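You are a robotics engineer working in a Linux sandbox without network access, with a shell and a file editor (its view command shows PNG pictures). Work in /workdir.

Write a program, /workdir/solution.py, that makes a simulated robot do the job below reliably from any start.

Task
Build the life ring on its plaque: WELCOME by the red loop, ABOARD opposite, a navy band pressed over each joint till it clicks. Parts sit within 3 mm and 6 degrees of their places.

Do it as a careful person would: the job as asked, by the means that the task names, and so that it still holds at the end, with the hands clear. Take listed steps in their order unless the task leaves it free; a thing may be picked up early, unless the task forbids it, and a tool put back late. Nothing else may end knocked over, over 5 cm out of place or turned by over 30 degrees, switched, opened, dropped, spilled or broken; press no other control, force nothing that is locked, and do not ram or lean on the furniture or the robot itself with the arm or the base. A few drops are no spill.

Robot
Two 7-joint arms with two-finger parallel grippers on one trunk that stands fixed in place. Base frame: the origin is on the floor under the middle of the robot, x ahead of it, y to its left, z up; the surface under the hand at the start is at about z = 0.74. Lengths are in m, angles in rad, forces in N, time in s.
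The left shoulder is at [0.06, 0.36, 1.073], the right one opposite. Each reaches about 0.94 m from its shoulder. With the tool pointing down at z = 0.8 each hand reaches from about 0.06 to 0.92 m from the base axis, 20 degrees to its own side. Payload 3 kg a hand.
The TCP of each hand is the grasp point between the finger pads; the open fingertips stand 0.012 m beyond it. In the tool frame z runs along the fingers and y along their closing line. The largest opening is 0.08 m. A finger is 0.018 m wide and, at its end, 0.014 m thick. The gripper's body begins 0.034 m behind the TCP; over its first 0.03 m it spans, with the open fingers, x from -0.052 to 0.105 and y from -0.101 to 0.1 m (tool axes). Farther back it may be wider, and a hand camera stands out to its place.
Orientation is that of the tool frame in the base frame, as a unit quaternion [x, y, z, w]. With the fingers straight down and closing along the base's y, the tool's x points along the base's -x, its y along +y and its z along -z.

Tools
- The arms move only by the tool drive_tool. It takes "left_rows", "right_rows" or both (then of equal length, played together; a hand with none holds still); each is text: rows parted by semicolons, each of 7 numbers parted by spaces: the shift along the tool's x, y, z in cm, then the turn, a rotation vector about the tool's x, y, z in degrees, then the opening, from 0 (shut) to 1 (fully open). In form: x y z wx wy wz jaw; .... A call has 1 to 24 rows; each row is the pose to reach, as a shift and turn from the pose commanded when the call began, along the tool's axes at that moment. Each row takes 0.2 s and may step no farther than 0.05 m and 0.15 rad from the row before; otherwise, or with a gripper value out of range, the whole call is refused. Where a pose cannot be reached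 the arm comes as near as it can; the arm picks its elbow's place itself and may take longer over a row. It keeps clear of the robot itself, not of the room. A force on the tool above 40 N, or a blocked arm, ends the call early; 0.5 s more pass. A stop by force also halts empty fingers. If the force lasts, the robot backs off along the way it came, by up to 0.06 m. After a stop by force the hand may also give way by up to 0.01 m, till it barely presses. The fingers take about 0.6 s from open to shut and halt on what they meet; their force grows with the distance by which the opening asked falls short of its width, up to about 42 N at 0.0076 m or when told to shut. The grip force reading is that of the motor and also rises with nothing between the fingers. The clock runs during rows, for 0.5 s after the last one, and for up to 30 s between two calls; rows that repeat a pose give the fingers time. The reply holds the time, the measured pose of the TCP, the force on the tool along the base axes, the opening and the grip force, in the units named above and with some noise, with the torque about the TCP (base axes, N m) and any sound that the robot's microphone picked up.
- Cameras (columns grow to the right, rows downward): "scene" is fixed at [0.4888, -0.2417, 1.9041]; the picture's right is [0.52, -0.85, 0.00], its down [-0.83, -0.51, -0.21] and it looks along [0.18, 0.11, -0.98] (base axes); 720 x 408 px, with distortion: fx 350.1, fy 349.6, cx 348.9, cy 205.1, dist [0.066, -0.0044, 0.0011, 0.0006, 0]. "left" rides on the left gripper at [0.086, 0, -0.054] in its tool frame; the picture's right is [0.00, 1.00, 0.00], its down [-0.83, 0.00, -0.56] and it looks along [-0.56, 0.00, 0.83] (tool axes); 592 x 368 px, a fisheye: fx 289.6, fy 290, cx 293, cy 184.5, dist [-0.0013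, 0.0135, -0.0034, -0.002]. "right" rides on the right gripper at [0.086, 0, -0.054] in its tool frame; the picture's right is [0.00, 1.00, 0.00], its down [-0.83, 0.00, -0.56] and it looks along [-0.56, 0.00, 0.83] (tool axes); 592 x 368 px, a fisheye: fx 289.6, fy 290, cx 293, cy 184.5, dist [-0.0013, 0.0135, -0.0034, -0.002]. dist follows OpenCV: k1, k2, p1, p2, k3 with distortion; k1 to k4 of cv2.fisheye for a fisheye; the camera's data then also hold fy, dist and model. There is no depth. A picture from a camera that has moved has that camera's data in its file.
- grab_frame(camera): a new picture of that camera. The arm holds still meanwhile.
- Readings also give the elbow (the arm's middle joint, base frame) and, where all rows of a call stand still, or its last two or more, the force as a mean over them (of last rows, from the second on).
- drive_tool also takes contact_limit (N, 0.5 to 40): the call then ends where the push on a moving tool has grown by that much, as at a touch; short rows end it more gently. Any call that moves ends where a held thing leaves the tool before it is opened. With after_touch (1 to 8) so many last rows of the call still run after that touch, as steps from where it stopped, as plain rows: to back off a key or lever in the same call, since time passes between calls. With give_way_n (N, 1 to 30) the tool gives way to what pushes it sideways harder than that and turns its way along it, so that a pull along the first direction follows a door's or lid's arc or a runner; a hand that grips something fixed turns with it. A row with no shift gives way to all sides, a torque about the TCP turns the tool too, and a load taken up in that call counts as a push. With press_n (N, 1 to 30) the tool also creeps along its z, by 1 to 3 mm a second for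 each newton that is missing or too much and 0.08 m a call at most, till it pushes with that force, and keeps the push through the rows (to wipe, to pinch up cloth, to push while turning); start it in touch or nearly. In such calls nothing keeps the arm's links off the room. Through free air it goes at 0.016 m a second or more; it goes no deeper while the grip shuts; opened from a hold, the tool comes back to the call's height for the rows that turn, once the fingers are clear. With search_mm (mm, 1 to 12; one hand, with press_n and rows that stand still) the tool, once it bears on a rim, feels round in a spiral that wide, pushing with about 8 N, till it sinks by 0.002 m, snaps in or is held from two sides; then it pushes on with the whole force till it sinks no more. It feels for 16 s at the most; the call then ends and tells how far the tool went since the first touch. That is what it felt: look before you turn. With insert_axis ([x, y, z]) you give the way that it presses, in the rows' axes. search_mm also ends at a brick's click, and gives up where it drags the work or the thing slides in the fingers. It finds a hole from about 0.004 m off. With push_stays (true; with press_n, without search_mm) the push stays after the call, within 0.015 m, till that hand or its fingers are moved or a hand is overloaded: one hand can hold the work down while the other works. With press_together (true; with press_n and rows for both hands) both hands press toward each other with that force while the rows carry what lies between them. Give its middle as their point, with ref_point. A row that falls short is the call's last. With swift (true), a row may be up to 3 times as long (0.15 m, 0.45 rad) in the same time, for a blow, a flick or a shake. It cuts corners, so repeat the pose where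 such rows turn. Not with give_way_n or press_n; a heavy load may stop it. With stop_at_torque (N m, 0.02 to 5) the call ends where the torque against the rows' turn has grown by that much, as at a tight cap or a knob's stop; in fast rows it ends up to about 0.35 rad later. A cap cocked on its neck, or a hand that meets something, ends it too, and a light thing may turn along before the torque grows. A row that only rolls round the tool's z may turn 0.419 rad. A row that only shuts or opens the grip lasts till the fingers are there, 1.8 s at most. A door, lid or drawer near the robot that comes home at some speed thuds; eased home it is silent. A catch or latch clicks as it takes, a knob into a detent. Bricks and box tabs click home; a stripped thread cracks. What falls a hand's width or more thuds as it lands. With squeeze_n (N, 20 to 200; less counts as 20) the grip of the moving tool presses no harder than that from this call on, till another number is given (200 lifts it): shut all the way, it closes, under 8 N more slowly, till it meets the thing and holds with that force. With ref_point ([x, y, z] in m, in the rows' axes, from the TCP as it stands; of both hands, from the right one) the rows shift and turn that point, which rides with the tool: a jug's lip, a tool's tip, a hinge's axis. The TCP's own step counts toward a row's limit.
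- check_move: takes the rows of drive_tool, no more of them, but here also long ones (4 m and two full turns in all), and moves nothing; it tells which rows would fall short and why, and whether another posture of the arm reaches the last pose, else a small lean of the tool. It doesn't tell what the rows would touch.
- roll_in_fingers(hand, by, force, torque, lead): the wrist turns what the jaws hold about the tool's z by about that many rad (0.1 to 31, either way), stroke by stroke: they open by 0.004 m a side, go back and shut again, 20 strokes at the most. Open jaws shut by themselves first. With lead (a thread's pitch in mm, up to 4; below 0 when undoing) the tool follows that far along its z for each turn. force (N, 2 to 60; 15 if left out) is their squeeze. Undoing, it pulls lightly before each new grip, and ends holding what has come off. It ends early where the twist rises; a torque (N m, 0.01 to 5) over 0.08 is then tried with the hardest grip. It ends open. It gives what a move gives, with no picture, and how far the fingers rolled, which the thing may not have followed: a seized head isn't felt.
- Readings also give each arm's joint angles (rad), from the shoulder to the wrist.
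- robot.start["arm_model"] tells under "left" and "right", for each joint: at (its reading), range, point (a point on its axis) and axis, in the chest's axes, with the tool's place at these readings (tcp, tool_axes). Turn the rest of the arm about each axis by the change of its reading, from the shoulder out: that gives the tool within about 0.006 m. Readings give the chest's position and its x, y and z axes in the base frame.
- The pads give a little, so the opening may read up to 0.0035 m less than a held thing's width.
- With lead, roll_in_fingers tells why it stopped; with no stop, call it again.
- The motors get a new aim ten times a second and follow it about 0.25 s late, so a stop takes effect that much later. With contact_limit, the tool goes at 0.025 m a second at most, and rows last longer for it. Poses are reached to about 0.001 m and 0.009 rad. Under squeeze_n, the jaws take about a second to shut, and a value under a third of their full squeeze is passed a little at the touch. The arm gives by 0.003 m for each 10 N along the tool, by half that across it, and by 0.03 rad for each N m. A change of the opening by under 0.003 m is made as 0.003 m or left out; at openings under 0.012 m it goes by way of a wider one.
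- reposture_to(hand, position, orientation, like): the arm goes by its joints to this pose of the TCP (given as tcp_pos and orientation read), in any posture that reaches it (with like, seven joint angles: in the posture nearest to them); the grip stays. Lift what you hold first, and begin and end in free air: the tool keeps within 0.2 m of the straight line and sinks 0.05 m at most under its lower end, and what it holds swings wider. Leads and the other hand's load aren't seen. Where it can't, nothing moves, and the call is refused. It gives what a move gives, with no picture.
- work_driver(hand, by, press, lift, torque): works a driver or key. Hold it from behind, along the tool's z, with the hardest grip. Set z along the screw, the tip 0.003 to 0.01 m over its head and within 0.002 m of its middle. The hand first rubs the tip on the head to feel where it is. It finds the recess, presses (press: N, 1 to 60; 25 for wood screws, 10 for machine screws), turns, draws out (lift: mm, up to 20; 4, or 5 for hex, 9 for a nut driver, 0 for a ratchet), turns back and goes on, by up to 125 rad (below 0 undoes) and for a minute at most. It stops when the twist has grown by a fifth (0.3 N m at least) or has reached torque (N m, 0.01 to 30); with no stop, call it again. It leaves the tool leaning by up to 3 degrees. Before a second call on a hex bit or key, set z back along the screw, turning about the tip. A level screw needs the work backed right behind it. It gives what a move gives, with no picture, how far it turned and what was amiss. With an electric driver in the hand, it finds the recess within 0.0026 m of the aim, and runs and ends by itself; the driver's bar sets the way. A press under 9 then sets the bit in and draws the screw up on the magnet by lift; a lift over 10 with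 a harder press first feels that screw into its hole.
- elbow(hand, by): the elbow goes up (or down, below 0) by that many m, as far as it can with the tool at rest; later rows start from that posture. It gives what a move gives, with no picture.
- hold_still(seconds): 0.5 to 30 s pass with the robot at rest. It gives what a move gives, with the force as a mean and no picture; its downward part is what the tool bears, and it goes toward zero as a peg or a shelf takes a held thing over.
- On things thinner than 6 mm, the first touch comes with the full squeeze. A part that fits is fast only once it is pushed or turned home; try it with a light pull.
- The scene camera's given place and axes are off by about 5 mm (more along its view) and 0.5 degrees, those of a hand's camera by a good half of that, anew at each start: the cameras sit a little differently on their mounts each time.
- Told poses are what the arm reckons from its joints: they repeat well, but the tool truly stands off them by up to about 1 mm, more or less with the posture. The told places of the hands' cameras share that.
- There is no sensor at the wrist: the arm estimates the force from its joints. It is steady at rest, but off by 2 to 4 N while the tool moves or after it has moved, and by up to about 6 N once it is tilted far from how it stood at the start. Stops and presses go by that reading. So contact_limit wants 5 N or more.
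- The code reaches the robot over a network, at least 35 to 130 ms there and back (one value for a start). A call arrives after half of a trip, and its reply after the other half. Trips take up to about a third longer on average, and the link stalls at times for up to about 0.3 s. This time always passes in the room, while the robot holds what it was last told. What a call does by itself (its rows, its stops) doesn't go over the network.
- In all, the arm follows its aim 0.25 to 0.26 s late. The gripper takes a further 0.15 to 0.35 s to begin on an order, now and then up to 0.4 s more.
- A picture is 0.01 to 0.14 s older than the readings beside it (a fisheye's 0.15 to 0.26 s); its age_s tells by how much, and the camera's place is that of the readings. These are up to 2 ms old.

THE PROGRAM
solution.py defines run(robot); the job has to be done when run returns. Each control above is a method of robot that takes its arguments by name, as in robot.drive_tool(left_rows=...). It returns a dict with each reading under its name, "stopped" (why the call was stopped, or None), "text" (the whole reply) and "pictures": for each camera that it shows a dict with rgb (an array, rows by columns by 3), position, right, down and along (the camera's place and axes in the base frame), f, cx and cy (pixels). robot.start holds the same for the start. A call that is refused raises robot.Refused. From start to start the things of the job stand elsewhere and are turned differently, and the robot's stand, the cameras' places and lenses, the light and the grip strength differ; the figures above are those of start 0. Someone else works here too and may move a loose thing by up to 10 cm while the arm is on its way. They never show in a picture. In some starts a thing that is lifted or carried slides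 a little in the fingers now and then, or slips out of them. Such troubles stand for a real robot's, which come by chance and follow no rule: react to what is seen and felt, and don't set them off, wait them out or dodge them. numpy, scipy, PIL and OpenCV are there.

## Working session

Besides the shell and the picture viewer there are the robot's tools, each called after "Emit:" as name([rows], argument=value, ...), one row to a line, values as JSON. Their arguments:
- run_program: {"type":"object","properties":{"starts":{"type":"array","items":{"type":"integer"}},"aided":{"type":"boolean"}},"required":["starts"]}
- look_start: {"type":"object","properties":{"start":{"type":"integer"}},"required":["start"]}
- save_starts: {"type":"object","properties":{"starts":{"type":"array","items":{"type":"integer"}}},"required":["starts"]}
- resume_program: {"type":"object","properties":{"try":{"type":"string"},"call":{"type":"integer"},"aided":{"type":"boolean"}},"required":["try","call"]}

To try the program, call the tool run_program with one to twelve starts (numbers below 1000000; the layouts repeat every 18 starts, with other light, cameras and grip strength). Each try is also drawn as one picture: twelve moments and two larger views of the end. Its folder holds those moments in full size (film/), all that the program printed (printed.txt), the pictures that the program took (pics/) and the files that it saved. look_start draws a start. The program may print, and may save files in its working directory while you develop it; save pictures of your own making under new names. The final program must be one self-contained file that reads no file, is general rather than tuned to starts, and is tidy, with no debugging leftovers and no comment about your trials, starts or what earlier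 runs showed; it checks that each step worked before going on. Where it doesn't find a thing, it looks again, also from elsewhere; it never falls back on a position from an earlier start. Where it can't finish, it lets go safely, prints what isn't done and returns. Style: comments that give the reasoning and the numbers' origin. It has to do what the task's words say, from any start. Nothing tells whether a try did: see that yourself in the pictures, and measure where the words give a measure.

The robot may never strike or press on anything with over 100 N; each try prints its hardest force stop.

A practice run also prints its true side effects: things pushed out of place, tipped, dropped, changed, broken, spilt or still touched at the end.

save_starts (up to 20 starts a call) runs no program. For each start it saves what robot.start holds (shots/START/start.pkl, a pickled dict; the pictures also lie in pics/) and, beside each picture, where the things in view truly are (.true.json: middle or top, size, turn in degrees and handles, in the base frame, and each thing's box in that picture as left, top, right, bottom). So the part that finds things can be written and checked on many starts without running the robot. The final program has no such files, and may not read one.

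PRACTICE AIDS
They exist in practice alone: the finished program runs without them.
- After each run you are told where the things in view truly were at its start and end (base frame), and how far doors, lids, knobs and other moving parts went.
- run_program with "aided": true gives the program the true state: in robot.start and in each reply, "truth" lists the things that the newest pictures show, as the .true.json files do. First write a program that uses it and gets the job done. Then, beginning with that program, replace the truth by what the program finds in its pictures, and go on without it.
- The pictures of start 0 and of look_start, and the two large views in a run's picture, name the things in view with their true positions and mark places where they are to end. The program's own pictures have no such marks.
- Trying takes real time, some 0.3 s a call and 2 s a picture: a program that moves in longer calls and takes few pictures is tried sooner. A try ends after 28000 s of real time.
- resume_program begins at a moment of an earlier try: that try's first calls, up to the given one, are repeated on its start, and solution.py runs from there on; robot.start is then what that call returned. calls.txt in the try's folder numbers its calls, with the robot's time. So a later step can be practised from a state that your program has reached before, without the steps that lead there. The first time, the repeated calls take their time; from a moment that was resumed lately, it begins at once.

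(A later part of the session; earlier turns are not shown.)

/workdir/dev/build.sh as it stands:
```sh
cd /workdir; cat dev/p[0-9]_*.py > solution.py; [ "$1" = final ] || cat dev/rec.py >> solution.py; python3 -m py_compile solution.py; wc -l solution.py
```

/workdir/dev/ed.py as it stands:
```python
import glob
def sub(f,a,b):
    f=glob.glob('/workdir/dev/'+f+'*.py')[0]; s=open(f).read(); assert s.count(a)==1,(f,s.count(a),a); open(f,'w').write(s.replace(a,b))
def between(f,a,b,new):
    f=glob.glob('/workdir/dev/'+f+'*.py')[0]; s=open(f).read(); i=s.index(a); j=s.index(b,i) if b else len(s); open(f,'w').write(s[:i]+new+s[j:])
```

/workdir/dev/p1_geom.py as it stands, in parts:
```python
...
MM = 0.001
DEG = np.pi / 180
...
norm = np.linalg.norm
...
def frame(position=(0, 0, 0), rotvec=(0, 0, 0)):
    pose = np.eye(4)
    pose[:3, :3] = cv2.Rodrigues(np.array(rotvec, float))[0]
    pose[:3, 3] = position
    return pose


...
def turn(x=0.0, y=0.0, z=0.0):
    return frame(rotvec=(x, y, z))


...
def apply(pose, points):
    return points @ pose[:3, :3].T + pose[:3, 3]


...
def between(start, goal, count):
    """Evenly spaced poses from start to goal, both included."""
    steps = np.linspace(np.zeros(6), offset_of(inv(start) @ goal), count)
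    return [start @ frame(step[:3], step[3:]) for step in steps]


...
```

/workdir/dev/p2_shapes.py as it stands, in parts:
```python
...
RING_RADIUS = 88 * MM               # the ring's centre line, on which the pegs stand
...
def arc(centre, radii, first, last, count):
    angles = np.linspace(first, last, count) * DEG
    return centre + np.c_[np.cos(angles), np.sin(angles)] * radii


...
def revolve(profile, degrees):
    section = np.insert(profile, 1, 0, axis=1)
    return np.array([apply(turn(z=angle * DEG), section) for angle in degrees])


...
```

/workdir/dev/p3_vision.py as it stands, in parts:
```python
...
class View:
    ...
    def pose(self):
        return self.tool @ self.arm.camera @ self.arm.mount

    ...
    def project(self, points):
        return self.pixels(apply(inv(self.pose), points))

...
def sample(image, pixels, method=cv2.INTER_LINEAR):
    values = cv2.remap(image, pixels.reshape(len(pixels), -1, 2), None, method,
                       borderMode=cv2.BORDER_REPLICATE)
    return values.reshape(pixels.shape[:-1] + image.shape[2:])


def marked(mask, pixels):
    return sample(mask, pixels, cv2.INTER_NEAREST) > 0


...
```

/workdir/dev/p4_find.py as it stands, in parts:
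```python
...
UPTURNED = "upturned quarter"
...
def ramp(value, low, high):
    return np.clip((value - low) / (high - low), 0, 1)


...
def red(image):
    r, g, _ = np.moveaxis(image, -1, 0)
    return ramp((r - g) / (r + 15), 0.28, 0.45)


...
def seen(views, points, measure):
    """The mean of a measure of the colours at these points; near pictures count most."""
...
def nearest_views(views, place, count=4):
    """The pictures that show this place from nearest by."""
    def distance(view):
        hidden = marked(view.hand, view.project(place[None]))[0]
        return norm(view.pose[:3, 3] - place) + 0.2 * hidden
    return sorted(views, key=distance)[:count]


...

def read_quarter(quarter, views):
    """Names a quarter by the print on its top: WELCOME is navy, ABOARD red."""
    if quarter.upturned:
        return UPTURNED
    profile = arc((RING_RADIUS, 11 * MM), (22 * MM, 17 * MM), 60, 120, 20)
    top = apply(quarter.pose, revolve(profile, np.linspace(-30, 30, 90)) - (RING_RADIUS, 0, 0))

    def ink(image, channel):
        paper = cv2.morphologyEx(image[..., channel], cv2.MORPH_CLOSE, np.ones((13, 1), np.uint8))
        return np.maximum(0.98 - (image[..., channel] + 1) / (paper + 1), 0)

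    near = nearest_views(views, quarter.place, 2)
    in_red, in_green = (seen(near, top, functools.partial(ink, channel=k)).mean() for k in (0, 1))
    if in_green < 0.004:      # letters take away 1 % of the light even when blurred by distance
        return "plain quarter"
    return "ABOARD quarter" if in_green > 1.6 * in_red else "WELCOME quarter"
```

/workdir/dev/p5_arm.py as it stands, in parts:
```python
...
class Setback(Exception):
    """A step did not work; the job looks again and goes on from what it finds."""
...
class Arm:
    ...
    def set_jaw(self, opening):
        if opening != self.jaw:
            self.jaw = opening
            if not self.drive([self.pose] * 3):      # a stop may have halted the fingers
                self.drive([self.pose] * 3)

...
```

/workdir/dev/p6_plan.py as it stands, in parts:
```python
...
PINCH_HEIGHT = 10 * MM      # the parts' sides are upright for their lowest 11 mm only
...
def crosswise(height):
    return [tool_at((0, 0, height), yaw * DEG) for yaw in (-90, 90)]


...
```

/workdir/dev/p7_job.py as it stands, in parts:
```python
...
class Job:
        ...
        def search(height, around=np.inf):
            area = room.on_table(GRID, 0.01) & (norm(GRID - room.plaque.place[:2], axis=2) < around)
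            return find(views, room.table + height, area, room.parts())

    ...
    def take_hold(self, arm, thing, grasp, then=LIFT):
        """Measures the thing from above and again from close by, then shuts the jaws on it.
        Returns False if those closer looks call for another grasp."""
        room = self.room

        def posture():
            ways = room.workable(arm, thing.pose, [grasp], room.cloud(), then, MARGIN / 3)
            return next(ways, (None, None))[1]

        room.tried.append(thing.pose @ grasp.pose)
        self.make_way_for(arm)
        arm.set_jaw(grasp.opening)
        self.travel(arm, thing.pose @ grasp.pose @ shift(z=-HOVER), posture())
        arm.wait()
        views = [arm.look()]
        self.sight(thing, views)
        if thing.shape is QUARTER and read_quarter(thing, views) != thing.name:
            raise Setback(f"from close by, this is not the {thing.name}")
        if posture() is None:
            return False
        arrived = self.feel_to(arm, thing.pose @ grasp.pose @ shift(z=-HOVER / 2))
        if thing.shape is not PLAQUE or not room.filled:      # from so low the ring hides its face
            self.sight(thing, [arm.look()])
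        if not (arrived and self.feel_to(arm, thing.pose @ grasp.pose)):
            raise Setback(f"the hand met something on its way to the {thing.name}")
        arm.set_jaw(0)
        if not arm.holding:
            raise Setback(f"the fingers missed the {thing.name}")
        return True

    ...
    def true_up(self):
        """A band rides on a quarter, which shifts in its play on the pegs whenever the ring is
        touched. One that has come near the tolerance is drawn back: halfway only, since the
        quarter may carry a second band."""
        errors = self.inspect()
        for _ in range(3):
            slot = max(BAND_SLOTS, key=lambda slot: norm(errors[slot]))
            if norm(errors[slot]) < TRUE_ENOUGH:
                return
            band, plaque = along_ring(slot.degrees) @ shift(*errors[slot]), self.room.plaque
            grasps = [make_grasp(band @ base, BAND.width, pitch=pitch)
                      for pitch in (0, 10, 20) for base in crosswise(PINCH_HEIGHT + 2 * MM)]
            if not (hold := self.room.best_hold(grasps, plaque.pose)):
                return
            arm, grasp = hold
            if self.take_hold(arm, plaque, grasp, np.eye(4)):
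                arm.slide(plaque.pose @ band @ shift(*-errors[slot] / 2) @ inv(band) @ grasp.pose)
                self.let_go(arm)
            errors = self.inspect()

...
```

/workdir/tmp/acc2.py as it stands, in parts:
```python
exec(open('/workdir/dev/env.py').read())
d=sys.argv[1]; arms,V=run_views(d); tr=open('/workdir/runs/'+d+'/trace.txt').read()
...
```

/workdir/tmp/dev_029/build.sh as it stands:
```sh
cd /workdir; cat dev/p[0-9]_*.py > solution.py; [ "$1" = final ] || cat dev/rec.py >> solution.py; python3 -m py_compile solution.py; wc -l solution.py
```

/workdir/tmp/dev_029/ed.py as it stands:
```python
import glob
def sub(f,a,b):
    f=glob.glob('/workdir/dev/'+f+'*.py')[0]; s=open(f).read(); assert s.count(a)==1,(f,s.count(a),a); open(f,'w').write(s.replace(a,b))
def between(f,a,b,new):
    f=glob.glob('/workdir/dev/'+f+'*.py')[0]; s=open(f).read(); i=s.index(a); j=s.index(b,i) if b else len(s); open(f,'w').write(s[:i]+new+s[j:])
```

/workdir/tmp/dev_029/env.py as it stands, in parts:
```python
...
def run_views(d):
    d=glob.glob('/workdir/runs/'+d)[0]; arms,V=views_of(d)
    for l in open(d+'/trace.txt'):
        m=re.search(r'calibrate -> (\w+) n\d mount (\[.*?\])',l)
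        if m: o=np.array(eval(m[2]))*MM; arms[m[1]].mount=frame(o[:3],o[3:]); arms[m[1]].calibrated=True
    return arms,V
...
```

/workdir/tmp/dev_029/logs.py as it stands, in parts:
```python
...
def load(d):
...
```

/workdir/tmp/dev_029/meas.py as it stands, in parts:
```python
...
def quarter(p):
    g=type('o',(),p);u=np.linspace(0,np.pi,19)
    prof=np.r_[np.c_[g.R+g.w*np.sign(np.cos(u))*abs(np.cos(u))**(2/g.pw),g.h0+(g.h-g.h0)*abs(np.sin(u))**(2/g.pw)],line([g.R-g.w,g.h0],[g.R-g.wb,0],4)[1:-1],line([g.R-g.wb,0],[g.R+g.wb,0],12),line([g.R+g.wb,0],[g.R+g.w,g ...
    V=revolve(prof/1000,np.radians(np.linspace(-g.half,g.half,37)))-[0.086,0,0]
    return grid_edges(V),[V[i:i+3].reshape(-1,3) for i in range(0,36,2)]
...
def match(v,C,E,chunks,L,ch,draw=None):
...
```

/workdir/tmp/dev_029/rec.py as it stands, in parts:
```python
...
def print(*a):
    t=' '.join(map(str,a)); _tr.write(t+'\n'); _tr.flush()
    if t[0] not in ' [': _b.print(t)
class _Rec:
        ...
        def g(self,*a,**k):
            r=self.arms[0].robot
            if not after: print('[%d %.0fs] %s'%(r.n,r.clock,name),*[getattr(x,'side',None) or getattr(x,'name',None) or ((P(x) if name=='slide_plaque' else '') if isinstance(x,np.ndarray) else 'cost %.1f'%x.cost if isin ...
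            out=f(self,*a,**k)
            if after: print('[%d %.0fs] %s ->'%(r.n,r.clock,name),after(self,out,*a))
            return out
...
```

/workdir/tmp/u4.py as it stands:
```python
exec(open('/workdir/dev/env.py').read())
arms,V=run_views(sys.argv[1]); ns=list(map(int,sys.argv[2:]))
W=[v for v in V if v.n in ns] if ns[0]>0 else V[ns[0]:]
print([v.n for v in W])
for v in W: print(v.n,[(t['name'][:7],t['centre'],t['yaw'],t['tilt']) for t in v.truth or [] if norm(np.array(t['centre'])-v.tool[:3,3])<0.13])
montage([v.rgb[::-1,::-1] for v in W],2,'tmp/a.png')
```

```bash
cd /workdir && cat dev/logs.py; cat > tmp/v1.py <<'E'
import pickle,glob,numpy as np,sys
from scipy.spatial.transform import Rotation as R
def raw(d):
    f=open(d+'/log.pkl','rb'); L=[]
    while True:
        try: n,k,r=pickle.load(f)
        except Exception: return L
        if isinstance(r,dict): r.pop('pictures',None)
        L.append((n,k,r))
if __name__=='__main__':
  tot=0
  for d in sorted(sum((glob.glob('runs/'+p+'_*') for p in sys.argv[1:]),[])):
    try: L=raw(d)
    except FileNotFoundError: continue
    rd=dict(L[0][2]); jaw={'left':1,'right':1}
    for i,(n,k,r) in enumerate(L):
        if not isinstance(r,dict) or n=='grab_frame': continue
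        if n=='drive_tool':
            s='left' if 'left_rows' in k else 'right'; j=float(k[s+'_rows'].split()[-1])
            if j==0 and jaw[s]>0 and r[s+'_width']>0.005:
                tot+=1; dp=(np.array(r[s+'_tcp_pos'])-rd[s+'_tcp_pos'])*1000
                M=R.from_quat(rd[s+'_orientation']).as_matrix()
                if abs(dp[2])>1.2: print(d[5:],i,rd[s+'_tcp_pos'],'tilt',np.round(np.degrees(np.arcsin(M[2,:2]))),np.round(dp,1),r[s+'_width'],r.get(s+'_mean force'))
            jaw[s]=j
        if 'passed its limit' in str(r.get('stopped')): print('   FORCE',d[5:],i,r['stopped'][:90])
        rd.update(r)
  print(tot)
E
python3 tmp/v1.py 019 023 027 028 029 031; python3 tmp/u4.py 031_start67 179 209 238 267 296 178 208 237 266 295
```

```text
import pickle,cv2,glob,numpy as np
def load(d):
    out=[]
    with open(d+'/log.pkl','rb') as f:
        while True:
            try: n,kw,rep=pickle.load(f)
            except EOFError: break
            if isinstance(rep,dict):
                for p in rep.get('pictures',{}).values(): p['rgb']=cv2.imdecode(p['rgb'],1)
            out.append((n,kw,rep))
    return out
def survey_dir(n): return glob.glob('/workdir/runs/00[67]_start%d'%n)[0]
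def montage(ims,cols,out):
    ims=list(ims)
    while len(ims)%cols: ims.append(ims[0]*0)
    cv2.imwrite(out,np.vstack([np.hstack(ims[i:i+cols]) for i in range(0,len(ims),cols)])[:,:,::-1])
023_start45 396 [0.6012, 0.0945, 0.7773] tilt [ 0. -0.] [ 2.4 -0.3 12.8] 0.029 [-2.36, 1.52, 6.95]
   FORCE 023_start45 396 stopped in row 1 (left hand): the force on the tool passed its limit at 40 N (the readings
031_start67 473 [0.6039, 0.0399, 0.7762] tilt [-0.  0.] [ 1.6 -1.3  7.2] 0.0358 [-0.97, 0.76, 10.67]
   FORCE 031_start67 474 stopped in row 3 (left hand): the force on the tool passed its limit at 40 N (the readings
744
[179, 209, 238, 267, 296]
179 []
209 []
238 []
267 []
296 []
```

View /workdir/tmp/a.png

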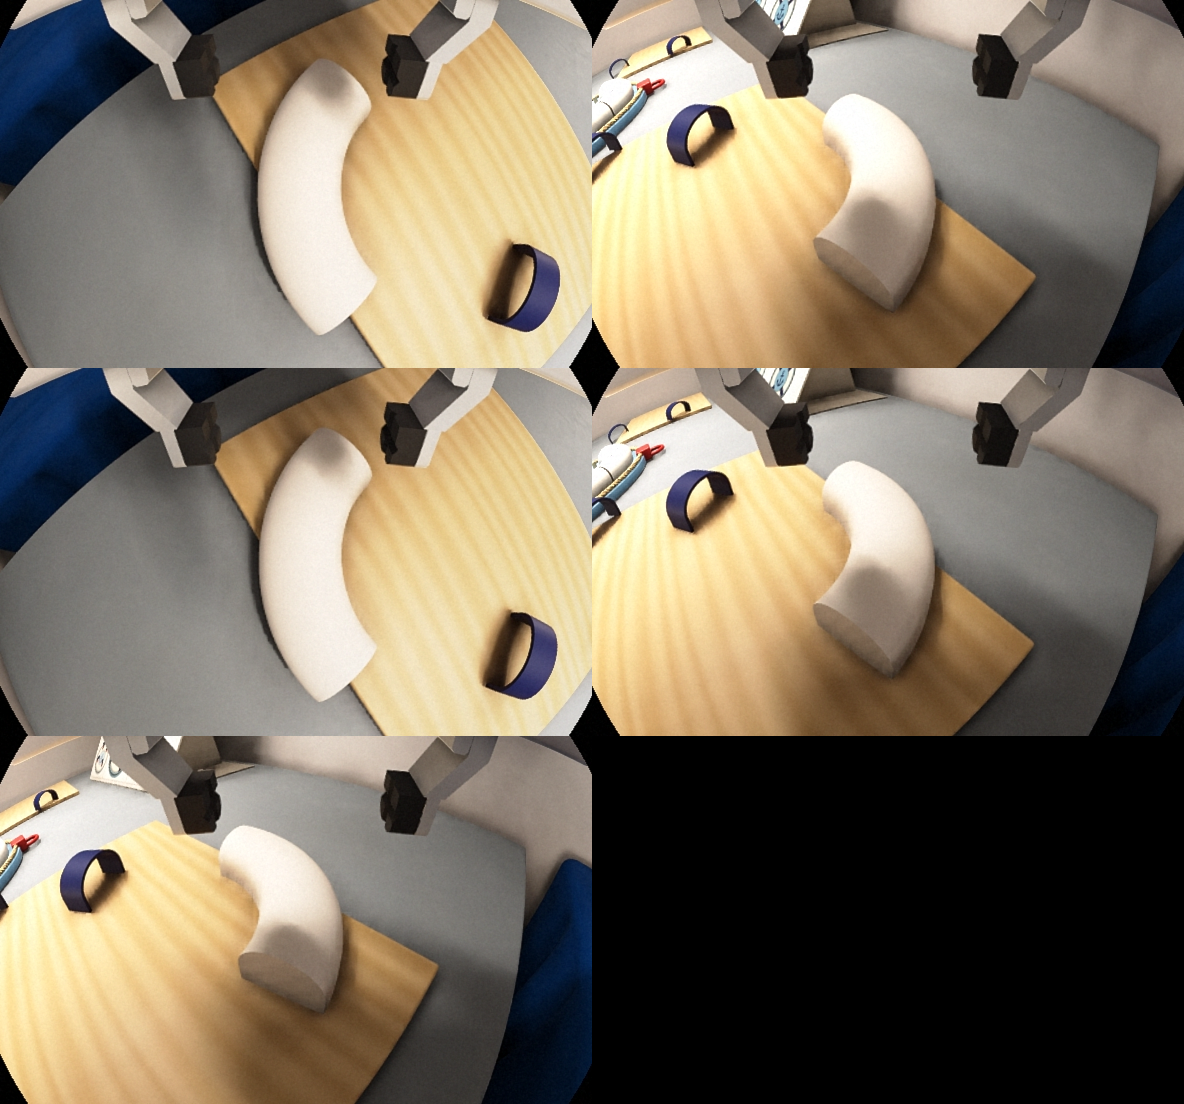

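```bash
cd /workdir && cat > tmp/v2.py <<'E'
exec(open('/workdir/dev/env.py').read())
import pickle
out=[]
def pose_of(p,a):
    p=np.array(p)*MM; a=np.array(a)*DEG
    return frame(p,(0,0,a[2]))@turn(y=-a[0])@turn(x=a[1])
def patch(q,views):
    profile = arc((RING_RADIUS, 11 * MM), (22 * MM, 17 * MM), 60, 120, 20)
    top = apply(q, revolve(profile, np.linspace(-38, 38, 114)) - (RING_RADIUS, 0, 0))
    o=[]
    for view in nearest_views(views,q[:3,3],2):
        px=view.project(top)
        o.append((sample(cv2.blur(view.image,(3,3)),px),ramp(norm(top-view.pose[:3,3],axis=-1),0.75,0.3)**2*~marked(view.hand,px),norm(q[:3,3]-view.pose[:3,3])))
    return o
for d in sorted(sum((glob.glob('/workdir/runs/'+p+'_*') for p in sys.argv[2:]),[])):
    try: arms,V=run_views(d.split('/')[-1])
    except FileNotFoundError: continue
    T=open(d+'/trace.txt').read().split('\n'); first=True
    for i,l in enumerate(T):
        m=re.match(r'\[(\d+) \d+s\] take_hold \w+ (WELCOME|ABOARD|plain)',l)
        if m:
            k=next(x for x in T[i+1:] if 'refit' in x or 'Looking' in x)
            r=re.search(r'refit .*? ([\d.]+) d=\[.*?\] (\[.*?\]) (\[.*?\])',k)
            if r and float(r[1])>0.6:
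                v=next(v for v in V if v.n>int(m[1]))
                out.append((d[14:],v.n,'close',m[2][:2],patch(pose_of(eval(r[2]),eval(r[3])),[v])))
        m=re.match(r'\[(\d+) \d+s\] survey -> (.*)',l)
        if m:
            W=[v for v in V if v.n<=int(m[1])][-16 if first else -8:]; first=False
            for r in re.finditer(r'(WE|AB|pl)(\[.*?\]) (\[.*?\])',m[2]):
                out.append((d[14:],int(m[1]),'far',r[1],patch(pose_of(eval(r[2]),eval(r[3])),W)))
    del arms,V
pickle.dump(out,open('/workdir/tmp/ink%s.pkl'%sys.argv[1],'wb'))
E
(python3 tmp/v2.py a 014 019 027 031 & python3 tmp/v2.py b 023 028 029; wait); ls -la tmp/ink*
cat > tmp/v3.py <<'E'
import pickle,numpy as np,cv2
D=pickle.load(open('tmp/inka.pkl','rb'))+pickle.load(open('tmp/inkb.pkl','rb'))
def m(P,pre,post,k,dead=0.98):
    o=[]
    for c in (0,1):
        t=0;w=1e-3
        for im,wt,_ in P:
            im=im[pre:114-pre,:,c]; wt=wt[pre:114-pre]
            paper=cv2.morphologyEx(im,cv2.MORPH_CLOSE,np.ones((k,1),np.uint8))
            t=t+wt*np.maximum(dead-(im+1)/(paper+1),0); w=w+wt
        x=t/w; o.append(x[post:len(x)-post].mean())
    return o
for args in ((12,0,13),(6,6,13),(8,4,9),(9,3,7)):
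    print(args)
    for kind in ('close','far'):
        for name in ('pl','WE','AB'):
            S=[d for d in D if d[2]==kind and d[3]==name]; X=np.array([m(d[4],*args) for d in S]); g=X[:,1]; r=g/(X[:,0]+1e-9); o=np.argsort(g)
            o=o[::-1] if name=='pl' else o
            print(' ',kind,name,len(S),np.round(g[o[:6]]*1000,1),'med %.1f'%(np.median(g)*1000),'ratio',np.round(np.sort(r)[[0,1,-2,-1]],2) if name!='pl' else '',S[o[0]][:2])
E
python3 tmp/v3.py
```

```text
-rw-r--r-- 1 agent agent 25098755 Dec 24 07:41 tmp/inka.pkl
-rw-r--r-- 1 agent agent 29807436 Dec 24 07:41 tmp/inkb.pkl
(12, 0, 13)
  close pl 153 [9.6 9.1 4.7 4.2 2.9 2.9] med 0.1 ratio  ('031_start67', 267)
  close WE 84 [110.7 121.7 125.4 125.9 126.3 128.1] med 147.6 ratio [0.98 0.98 1.04 1.04] ('029_start1005', 133)
  close AB 76 [150.9 151.4 158.1 160.5 161.2 164.7] med 188.1 ratio [3.64 3.75 6.3  6.3 ] ('023_start47', 93)
  far pl 257 [2.3 1.1 0.8 0.7 0.5 0.5] med 0.0 ratio  ('029_start1017', 272)
  far WE 83 [ 0.2 11.7 13.3 13.9 15.4 15.4] med 40.0 ratio [0.97 0.99 1.14 1.21] ('028_start65', 76)
  far AB 104 [25.7 26.3 27.  30.3 32.3 36.1] med 93.8 ratio [ 2.56  2.58 11.12 34.12] ('029_start1003', 212)
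(6, 6, 13)
  close pl 153 [1.9 1.1 1.  0.5 0.5 0.4] med 0.0 ratio  ('029_start1017', 340)
  close WE 84 [111.6 123.2 127.6 130.5 132.3 133.4] med 153.2 ratio [0.98 0.98 1.03 1.04] ('029_start1005', 133)
  close AB 76 [150.9 151.7 158.3 159.6 161.9 164.7] med 188.1 ratio [3.64 3.77 6.31 6.35] ('023_start47', 93)
  far pl 257 [1.1 0.4 0.4 0.3 0.3 0.3] med 0.0 ratio  ('029_start1017', 272)
  far WE 83 [ 0.  11.7 13.3 14.  15.8 16. ] med 40.5 ratio [0.   0.99 1.14 1.21] ('028_start65', 76)
  far AB 104 [25.9 26.6 27.1 30.7 32.4 36.3] med 94.5 ratio [ 2.53  2.59 11.09 34.3 ] ('029_start1003', 212)
(8, 4, 9)
  close pl 153 [0.6 0.5 0.3 0.2 0.2 0.2] med 0.0 ratio  ('028_start64', 195)
  close WE 84 [ 90.3 100.4 104.5 108.1 108.3 108.5] med 126.1 ratio [0.98 0.98 1.04 1.04] ('029_start1005', 133)
  close AB 76 [108.4 109.8 115.9 115.9 116.8 122. ] med 139.0 ratio [3.78 3.94 6.17 6.19] ('027_start51', 194)
  far pl 257 [0.8 0.2 0.2 0.2 0.2 0.2] med 0.0 ratio  ('029_start1017', 272)
  far WE 83 [ 0.   7.5  9.7 10.9 10.9 11.1] med 30.6 ratio [0.   0.99 1.13 1.23] ('028_start65', 76)
  far AB 104 [14.  15.6 15.7 16.2 17.3 21.2] med 60.0 ratio [ 2.54  2.54 11.28 50.1 ] ('019_start33', 52)
(9, 3, 7)
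  close pl 153 [0.5 0.3 0.1 0.1 0.1 0.1] med 0.0 ratio  ('028_start64', 195)
  close WE 84 [75.6 87.4 90.3 92.9 93.4 94.2] med 109.0 ratio [0.98 0.98 1.04 1.05] ('029_start1005', 133)
  close AB 76 [ 97.6  97.7 104.4 104.5 106.1 111.2] med 126.4 ratio [3.72 3.92 6.06 6.18] ('027_start51', 194)
  far pl 257 [0.6 0.1 0.1 0.1 0.1 0.1] med 0.0 ratio  ('029_start1017', 272)
  far WE 83 [0.  4.6 6.5 7.3 7.7 7.9] med 24.7 ratio [0.   0.99 1.14 1.23] ('028_start65', 76)
  far AB 104 [ 8.5  9.5 11.5 13.5 13.8 14.5] med 51.3 ratio [ 2.38  2.38 10.85 44.49] ('019_start33', 52)
```

```bash
cd /workdir && grep -v "^    seat" runs/028_start65/trace.txt | head -16 | cut -c1-200; cat > tmp/e.py <<'E'
exec(open('/workdir/dev/ed.py').read())
between('p4','def read_quarter','def ' if False else '    return "ABOARD quarter" if','''def read_quarter(quarter, views):
    """Names a quarter by the print on its top: WELCOME is navy, ABOARD red. The top is sampled
    each millimetre; unlike a shadow, ink is darker than what lies 4 mm to either side of it."""
    if quarter.upturned:
        return UPTURNED
    profile = arc((RING_RADIUS, 11 * MM), (22 * MM, 17 * MM), 60, 120, 20)
    top = apply(quarter.pose, revolve(profile, np.linspace(-33, 33, 100)) - (RING_RADIUS, 0, 0))

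    def ink(image, channel):
        paper = cv2.morphologyEx(image[..., channel], cv2.MORPH_CLOSE, np.ones((9, 1), np.uint8))
        return np.maximum(0.98 - (image[..., channel] + 1) / (paper + 1), 0)

    near = nearest_views(views, quarter.place, 2)
    in_red, in_green = (seen(near, top, functools.partial(ink, channel=channel))[4:-4].mean()
                        for channel in (0, 1))
    if in_green < 0.003:      # letters take away 0.7 % of the light even when blurred by distance
        return "plain quarter"
''')
sub('p6','for base in crosswise(PINCH_HEIGHT + 2 * MM)]','for base in crosswise(PINCH_HEIGHT)]')
sub('p7','for base in crosswise(PINCH_HEIGHT + 2 * MM)]','for base in crosswise(PINCH_HEIGHT)]')
E
python3 tmp/e.py; cat dev/p0_doc.py dev/p1_geom.py dev/p4_find.py
```

```text
[39 56s] calibrate -> left n4 mount [-0.5, 0.8, -3.0, -3.5, -1.3, -0.6] plaque [627.0, 45.7, 754.8] [-0.0, 0.0, -172.4]
[52 77s] calibrate -> right n4 mount [-3.4, -0.2, 1.2, 1.7, 11.4, -18.7] plaque [627.0, 45.6, 754.8] [-0.1, 0.1, -171.4]
    refit quarter 0.99 d=[1.7, 1.8, -0.6, -2.6, 1.0, 1.5] [673.5, -341.4, 749.8] [-0.1, 0.0, 107.2]
    refit quarter 0.96 d=[-1.6, -1.9, 0.2, -0.4, 0.3, 0.2] [827.5, -339.4, 750.0] [0.4, -0.2, 4.6]
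    refit band 0.94 d=[-5.5, 0.2, -1.9, -2.0, 2.2, -0.4] [628.3, -215.9, 745.5] [10.3, -0.4, 55.7]
    refit band 0.99 d=[-5.0, -2.9, -1.5, -3.3, 1.0, -0.3] [766.2, -187.7, 749.8] [0.7, -0.7, 43.0]
[76 154s] survey -> WE[827.3, 492.1, 747.2] [-2.5, -5.7, -71.6]; AB[611.3, 348.8, 749.4] [0.3, 0.4, 87.1]; pl[673.5, -341.4, 749.8] [-0.1, 0.0, 107.2]; pl[827.5, -339.4, 750.0] [0.4, -0.2, 4.6]; ba[78
[76 154s] slide_plaque [607.0, 25.6, 754.8] [-0.1, 0.1, -171.4]
[76 154s] take_hold left plaque cost 0.0 
    refit plaque 1.00 d=[1.0, -0.4, 0.2, -0.0, 0.0, -0.9] 
    refit plaque 1.00 d=[0.0, 0.4, 0.3, 0.0, 0.0, -0.0] 
    refit plaque 0.99 d=[-0.7, -9.2, -0.3, 0.0, 0.0, 3.0] 
[89 176s] take_hold left WELCOME quarter cost 0.8
    refit WELCOME 1.00 d=[0.5, -0.5, 2.0, 0.1, 0.2, 0.1] [827.2, 491.4, 749.2] [-2.8, -5.7, -71.4]
    refit WELCOME 1.00 d=[0.2, 0.1, 0.2, 0.0, -0.3, -0.0] [827.4, 491.2, 749.4] [-2.5, -5.7, -71.5]
    refit WELCOME(held) 1.00 d=[1.0, -0.1, -1.0, -0.0, -0.0, -0.0] 
"""Builds the life ring on its plaque.

The steps follow the leaflet: WELCOME by the red loop, ABOARD opposite, the two plain
quarters, then a navy band pressed over each joint till it clicks.

The pegs leave under 1 mm of play, far less than the cameras are off on their mounts. So
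the hand cameras are first calibrated on the plaque's anchor, and a held part is measured
against the plaque in one picture just before it goes down. A plaque that stands too far
away is slid nearer, and back at the end. A part that cannot be taken with a grasp fit for
mounting is first set down in front of the robot.

Every step is checked by sight, opening, force or sound. One that fails raises a Setback:
the hands are freed, the table is surveyed anew, and the job goes on from what is found.
"""

import collections
import contextlib
import functools
import itertools

import cv2
import numpy as np
from scipy.ndimage import gaussian_filter1d
from scipy.spatial import cKDTree
from scipy.spatial.transform import Rotation

MM = 0.001
DEG = np.pi / 180
inv = np.linalg.inv
norm = np.linalg.norm


# --------------------------------------------------------------------------------------
# Poses (4 x 4 matrices)
# --------------------------------------------------------------------------------------

def unit(v):
    return v / np.maximum(norm(v, axis=-1, keepdims=True), 1e-12)


def wrap(angle):
    return (angle + np.pi) % (2 * np.pi) - np.pi


def frame(position=(0, 0, 0), rotvec=(0, 0, 0)):
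    pose = np.eye(4)
    pose[:3, :3] = cv2.Rodrigues(np.array(rotvec, float))[0]
    pose[:3, 3] = position
    return pose


def shift(x=0.0, y=0.0, z=0.0):
    return frame((x, y, z))


def turn(x=0.0, y=0.0, z=0.0):
    return frame(rotvec=(x, y, z))


def rotvec_of(pose):
    return Rotation.from_matrix(pose[:3, :3]).as_rotvec()


def apply(pose, points):
    return points @ pose[:3, :3].T + pose[:3, 3]


def offset_of(pose):
    return np.r_[pose[:3, 3], rotvec_of(pose)]


def between(start, goal, count):
    """Evenly spaced poses from start to goal, both included."""
    steps = np.linspace(np.zeros(6), offset_of(inv(start) @ goal), count)
    return [start @ frame(step[:3], step[3:]) for step in steps]


def gap(a, b):
    """Distance and angle between two poses."""
    return norm(a[:3, 3] - b[:3, 3]), norm(rotvec_of(inv(a) @ b))


def swing(a, b):
    """The shortest turn that takes direction a to direction b, as a rotation vector."""
    axis = np.cross(a, b)
    return unit(axis) * np.arctan2(norm(axis), np.dot(a, b))


def yaw_of(pose):
    return np.arctan2(-pose[0, 1], pose[1, 1])


UP = np.array([0.0, 0.0, 1.0])
FINGERS_DOWN = turn(y=np.pi)


def tool_at(position, yaw=0.0):
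    """Fingers down, the camera looking toward yaw."""
    return frame(position, (0, 0, yaw)) @ FINGERS_DOWN


# --------------------------------------------------------------------------------------
# Finding: the pictures are laid out as seen from above and searched by colour and form
# --------------------------------------------------------------------------------------

CELL = 2.5 * MM
GRID = np.moveaxis(np.mgrid[0.3:1.15:CELL, -0.75:0.75:CELL], 0, 2)      # more than the arms reach
UPTURNED = "upturned quarter"
UPSIDE_DOWN = shift(z=QUARTER_HEIGHT) @ turn(x=np.pi)


def ramp(value, low, high):
    return np.clip((value - low) / (high - low), 0, 1)


# Colours are told by ratios, which hold in light and shade; 15 levels damp the grain.
# Each ramp spans the gap between a material's ratio and that of its surroundings.

def navy(image):
    r, g, b = np.moveaxis(image, -1, 0)
    return ramp((b - g) / (b + 15), 0.06, 0.18) * (g - r < 0.25 * (b - r) + 5)


def blue(image):
    r, _, b = np.moveaxis(image, -1, 0)
    return ramp((b - r) / (b + 15), 0, 1)


def red(image):
    r, g, _ = np.moveaxis(image, -1, 0)
    return ramp((r - g) / (r + 15), 0.28, 0.45)


def wood(image):
    _, g, b = np.moveaxis(image, -1, 0)
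    return ramp((g - b) / (g + 15), 0.05, 0.13)


def lightness(image):
    return np.log(image.min(axis=-1) + 15)


def disc(width):
    return cv2.getStructuringElement(cv2.MORPH_ELLIPSE, (int(width / CELL) | 1,) * 2)


def light_bars(image):
    """What is lighter than its surroundings and under 0.08 m wide, lettering filled in."""
    light = cv2.morphologyEx(lightness(image), cv2.MORPH_CLOSE, disc(0.012))
    return ramp(cv2.morphologyEx(light, cv2.MORPH_TOPHAT, disc(0.08)), 0.02, 0.3) ** 0.5


def blue_strokes(image):
    return ramp(cv2.morphologyEx(blue(image), cv2.MORPH_TOPHAT, disc(0.018)), 0.04, 0.15)


def step(values, axis, width):
    """By how much the values rise along an axis, between strips of that width."""
    cells = round(width / CELL)
    kernel = np.r_[-np.ones(cells), 0, np.ones(cells)][None] / cells
    return cv2.filter2D(values, -1, kernel if axis else kernel.T)


def paper_edge(image):
    return np.clip(step(lightness(image), 0, 0.005) / 0.1, -1, 1) * (1 - grown(wood(image), 4))


def print_on_paper(image):
    return ramp(cv2.morphologyEx(lightness(image), cv2.MORPH_BLACKHAT, disc(0.02)), 0.1, 0.3)


def wall_foot(image):
    """The table's grey is bluish, the wall's warm."""
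    r, _, b = np.moveaxis(cv2.blur(image, (1, 9)), -1, 0)
    warmth = step((r - b) / (r + b + 15), 1, 0.01)
    return np.clip(warmth / 0.12, -1, 1) * (abs(warmth) < 0.2)


def seen(views, points, measure):
    """The mean of a measure of the colours at these points; near pictures count most."""
    total, weights = 0, 1e-3
    for view in views:
        pixels = view.project(points)
        nearness = ramp(norm(points - view.pose[:3, 3], axis=-1), 0.75, 0.3)
        weight = nearness ** 2 * ~marked(view.hand, pixels)
        total = total + weight * measure(sample(cv2.blur(view.image, (3, 3)), pixels))
        weights = weights + weight
    return np.float32(total / weights)


def chart(views, height, measure):
    return seen(views, np.insert(GRID, 2, height, axis=2), measure)


def patch(x, y):
    return np.mgrid[x[0]:x[1]:1.7 * MM, y[0]:y[1]:1.7 * MM, 0:1].reshape(3, -1).T


def likely_poses(zones, degrees, height, count, apart=0.04):
    """Slides and turns a pattern over the charts and returns its best poses.
    A zone is (chart, points in the pattern's frame, weight of the chart's mean there)."""
    half = int(max(norm(points, axis=1).max() for _, points, _ in zones) / CELL) + 2
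    scores = np.zeros((len(degrees), *GRID.shape[:2]), np.float32)
    for score, angle in zip(scores, degrees):
        for values, points, weight in zones:
            kernel = np.zeros((2 * half + 1,) * 2, np.float32)
            cells = np.round(apply(turn(z=angle * DEG), points)[:, :2] / CELL).astype(int) + half
            np.add.at(kernel, tuple(cells.T), weight / len(points))
            score += cv2.filter2D(values, -1, kernel, borderType=cv2.BORDER_CONSTANT)
    best, poses = scores.max(axis=0), []
    for _ in range(count):
        row, column = np.unravel_index(best.argmax(), best.shape)
        angle = degrees[scores[:, row, column].argmax()]
        poses.append(frame((*GRID[row, column], height), (0, 0, angle * DEG)))
        best[norm(GRID - GRID[row, column], axis=2) < apart] = -np.inf
    return poses


def nearest_views(views, place, count=4):
    """The pictures that show this place from nearest by."""
    def distance(view):
        hidden = marked(view.hand, view.project(place[None]))[0]
        return norm(view.pose[:3, 3] - place) + 0.2 * hidden
    return sorted(views, key=distance)[:count]


def find_wall(views, table):
    """The foot of the wall at the table's left end; its y axis points into the wall."""
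    values = chart(views, table, wall_foot) * (GRID[..., 1] > 0)
    zone = values, patch((-0.35, 0.35), (-0.002, 0.003)), 1
    # The colour changes at the table's edge, which stands 17 mm off the wall; 10 are counted on.
    return likely_poses([zone], range(-4, 5, 2), table, 1)[0] @ shift(y=0.01)


def find_table_edges(views, table):
    """x of the front edge, with the wooden floor beyond it; y of the right, by the blue cloth."""
    grey = chart(views, table, lambda image: (1 - wood(image)) * (blue(image) < 0.4))
    front = np.argmax(np.median(grey, axis=1) > 0.5)
    right = np.argmax(np.percentile(grey, 70, axis=0) > 0.5)
    return GRID[front, right]


def find_leaflet(views, table):
    """The middle of the leaflet's lower edge; it leans back along its x axis."""
    half = LEAFLET_WIDTH / 2
    edges = chart(views, table, paper_edge)
    line = patch((-0.003, 0.004), (-half - 0.05, half + 0.05))
    within = abs(line[:, 1]) < half
    zones = [(edges, line[within], 1), (np.maximum(edges, 0), line[~within], -0.3),
             (chart(views, table, print_on_paper), patch((0.03, 0.12), (-half, half)), 1)]
    return likely_poses(zones, range(-20, 21), table, 1)[0]


def find_boards(views, table):
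    values = chart(views, table + BOARD_THICKNESS, wood)
    area = patch((-BOARD_DEPTH / 2, BOARD_DEPTH / 2), (-BOARD_WIDTH / 2, BOARD_WIDTH / 2))
    return likely_poses([(values, area, 1)], range(-90, 90, 3), table, 2, BOARD_WIDTH)


def find_plaque(views, table, filled=()):
    """Looks for the anchor with the red loop over it; returns the plaque and its score."""
    face = table + PLAQUE_THICKNESS
    anchor = PLAQUE.edges[norm(PLAQUE.edges[:, 0], axis=1) < 0.05, 0]
    zones = [(chart(views, face, blue_strokes), anchor, 2),
             (chart(views, face + 0.008, red), patch((0.118, 0.14), (-0.014, 0.014)), 1)]
    fits = []
    for pose in likely_poses(zones, range(0, 360, 5), face, 3):
        seated = [Thing(slot.name, slot.shape, pose @ along_ring(slot.degrees)) for slot in filled]
        fits += [fit(Thing("plaque", PLAQUE, pose), [view], seated, FLAT)
                 for view in nearest_views(views, pose[:3, 3], 2)]
    return best_of(fits)


def find_quarters(views, ground, area, others):
    """Returns (quarter, score) for each light, curved bar in that area of the chart."""
    values = chart(views, ground + 0.022, light_bars) * area
    points = patch((-0.08, 0.05), (-0.11, 0.11))
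    radius = norm(points + (RING_RADIUS, 0, 0), axis=1)
    beyond = np.maximum(abs(radius - RING_RADIUS) - QUARTER.width / 2,
                        (abs(np.arcsin(points[:, 1] / radius)) - np.pi / 4) * radius)
    zones = [(values, points[beyond < 0], 1), (values, points[abs(beyond - 0.013) < 0.007], -1)]
    found = []
    for pose in likely_poses(zones, range(0, 360, 8), ground, 8, 0.06):
        # Its shaded foot shows poorly, so the fit starts with and without a board under it.
        near, fits = nearest_views(views, pose[:3, 3]), []
        for side, height in itertools.product((np.eye(4), UPSIDE_DOWN), (BOARD_THICKNESS, 0)):
            guess = Thing("quarter", QUARTER, shift(z=height) @ pose @ side)
            level, _ = fit(guess, near, others, ON_GROUND, (12, 10, 7, 5))
            fits += [fit(level, near, others, LOOSE, reaches)
                     for reaches in ((4, 3, 2), (10, 7, 5, 3, 2))]
            if best_of(fits)[1] > SURE:
                break
        found.append(best_of(fits))
    return found


def find_bands(views, ground, area, others):
    """Returns (band, score) for each navy patch: standing, on its side or on its back."""
    values, around = chart(views, ground + 0.022, navy), patch((-0.05, 0.05), (-0.05, 0.05))
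    zones = [(values * area, around[norm(around, axis=1) < 0.022], 1),
             (values, around[norm(around, axis=1) > 0.04], -1.5)]      # not a cloth's edge
    points = BAND.cloud[np.r_[0:13:2, 14:25:2, 39:52:2]] * (0.93, 0.75, 0.95)
    centring = shift(*-points.mean(axis=0))
    rests = [turn(z=yaw * DEG) @ turn(x=tip * DEG) @ centring
             for tip, span in ((0, 180), (90, 360), (180, 180)) for yaw in range(0, span, 12)]
    bodies = np.array([apply(rest, points) for rest in rests])
    # Each patch's surroundings are carved into cells that are navy from all sides.
    cells = np.moveaxis(np.mgrid[-26:27, -26:27, -10:30], 0, 3)
    middles = np.mgrid[-8:9, -8:9, 4:20:2].reshape(3, -1).T
    covered = middles[:, None, None] + np.round(bodies / CELL).astype(int) - cells[0, 0, 0]
    found = []
    for spot in likely_poses(zones, [0], ground, 10, 0.03):
        near = nearest_views(views, spot[:3, 3])
        solid = seen(near, spot[:3, 3] + cells * CELL, navy)
        scores = solid[tuple(np.moveaxis(covered, -1, 0))].mean(axis=2)
        if scores.max() < 0.5:
            continue
        # Of the poses that lie within those cells, the true one also covers them.
        poses = [spot @ shift(*middles[best] * CELL) @ rest
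                 for best, rest in zip(scores.argmax(axis=0), rests)]
        gains = [(navy(view.image) - 0.4) * (1 - view.hand) for view in near]
        poses.sort(key=lambda pose: -sum(gain[view.silhouette(BAND.hulls, pose) > 0].sum()
                                         for view, gain in zip(near, gains)))
        found.append(best_of(fit(Thing("band", BAND, pose), near, others, LOOSE, (7, 5, 4, 3, 2))
                             for pose in poses[:4]))
    return found


def read_quarter(quarter, views):
    """Names a quarter by the print on its top: WELCOME is navy, ABOARD red. The top is sampled
    each millimetre; unlike a shadow, ink is darker than what lies 4 mm to either side of it."""
    if quarter.upturned:
        return UPTURNED
    profile = arc((RING_RADIUS, 11 * MM), (22 * MM, 17 * MM), 60, 120, 20)
    top = apply(quarter.pose, revolve(profile, np.linspace(-33, 33, 100)) - (RING_RADIUS, 0, 0))

    def ink(image, channel):
        paper = cv2.morphologyEx(image[..., channel], cv2.MORPH_CLOSE, np.ones((9, 1), np.uint8))
        return np.maximum(0.98 - (image[..., channel] + 1) / (paper + 1), 0)

    near = nearest_views(views, quarter.place, 2)
    in_red, in_green = (seen(near, top, functools.partial(ink, channel=channel))[4:-4].mean()
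                        for channel in (0, 1))
    if in_green < 0.003:      # letters take away 0.7 % of the light even when blurred by distance
        return "plain quarter"
    return "ABOARD quarter" if in_green > 1.6 * in_red else "WELCOME quarter"
```

```bash
cd /workdir && cat > tmp/e.py <<'E'
exec(open('/workdir/dev/ed.py').read())
sub('p7','''        arm.set_jaw(0)
        if not arm.holding:
            raise Setback(f"the fingers missed the {thing.name}")
''','''        height = arm.pose[2, 3]
        arm.set_jaw(0)
        # Jaws that shut on a rounded top ride up it; a sound grip moves the hand by 1 mm at most.
        if not arm.holding or arm.pose[2, 3] > height + 3 * MM:
            raise Setback(f"the fingers missed the {thing.name}")
''')
E
python3 tmp/e.py && sh dev/build.sh
```

```text
1990 solution.py
```

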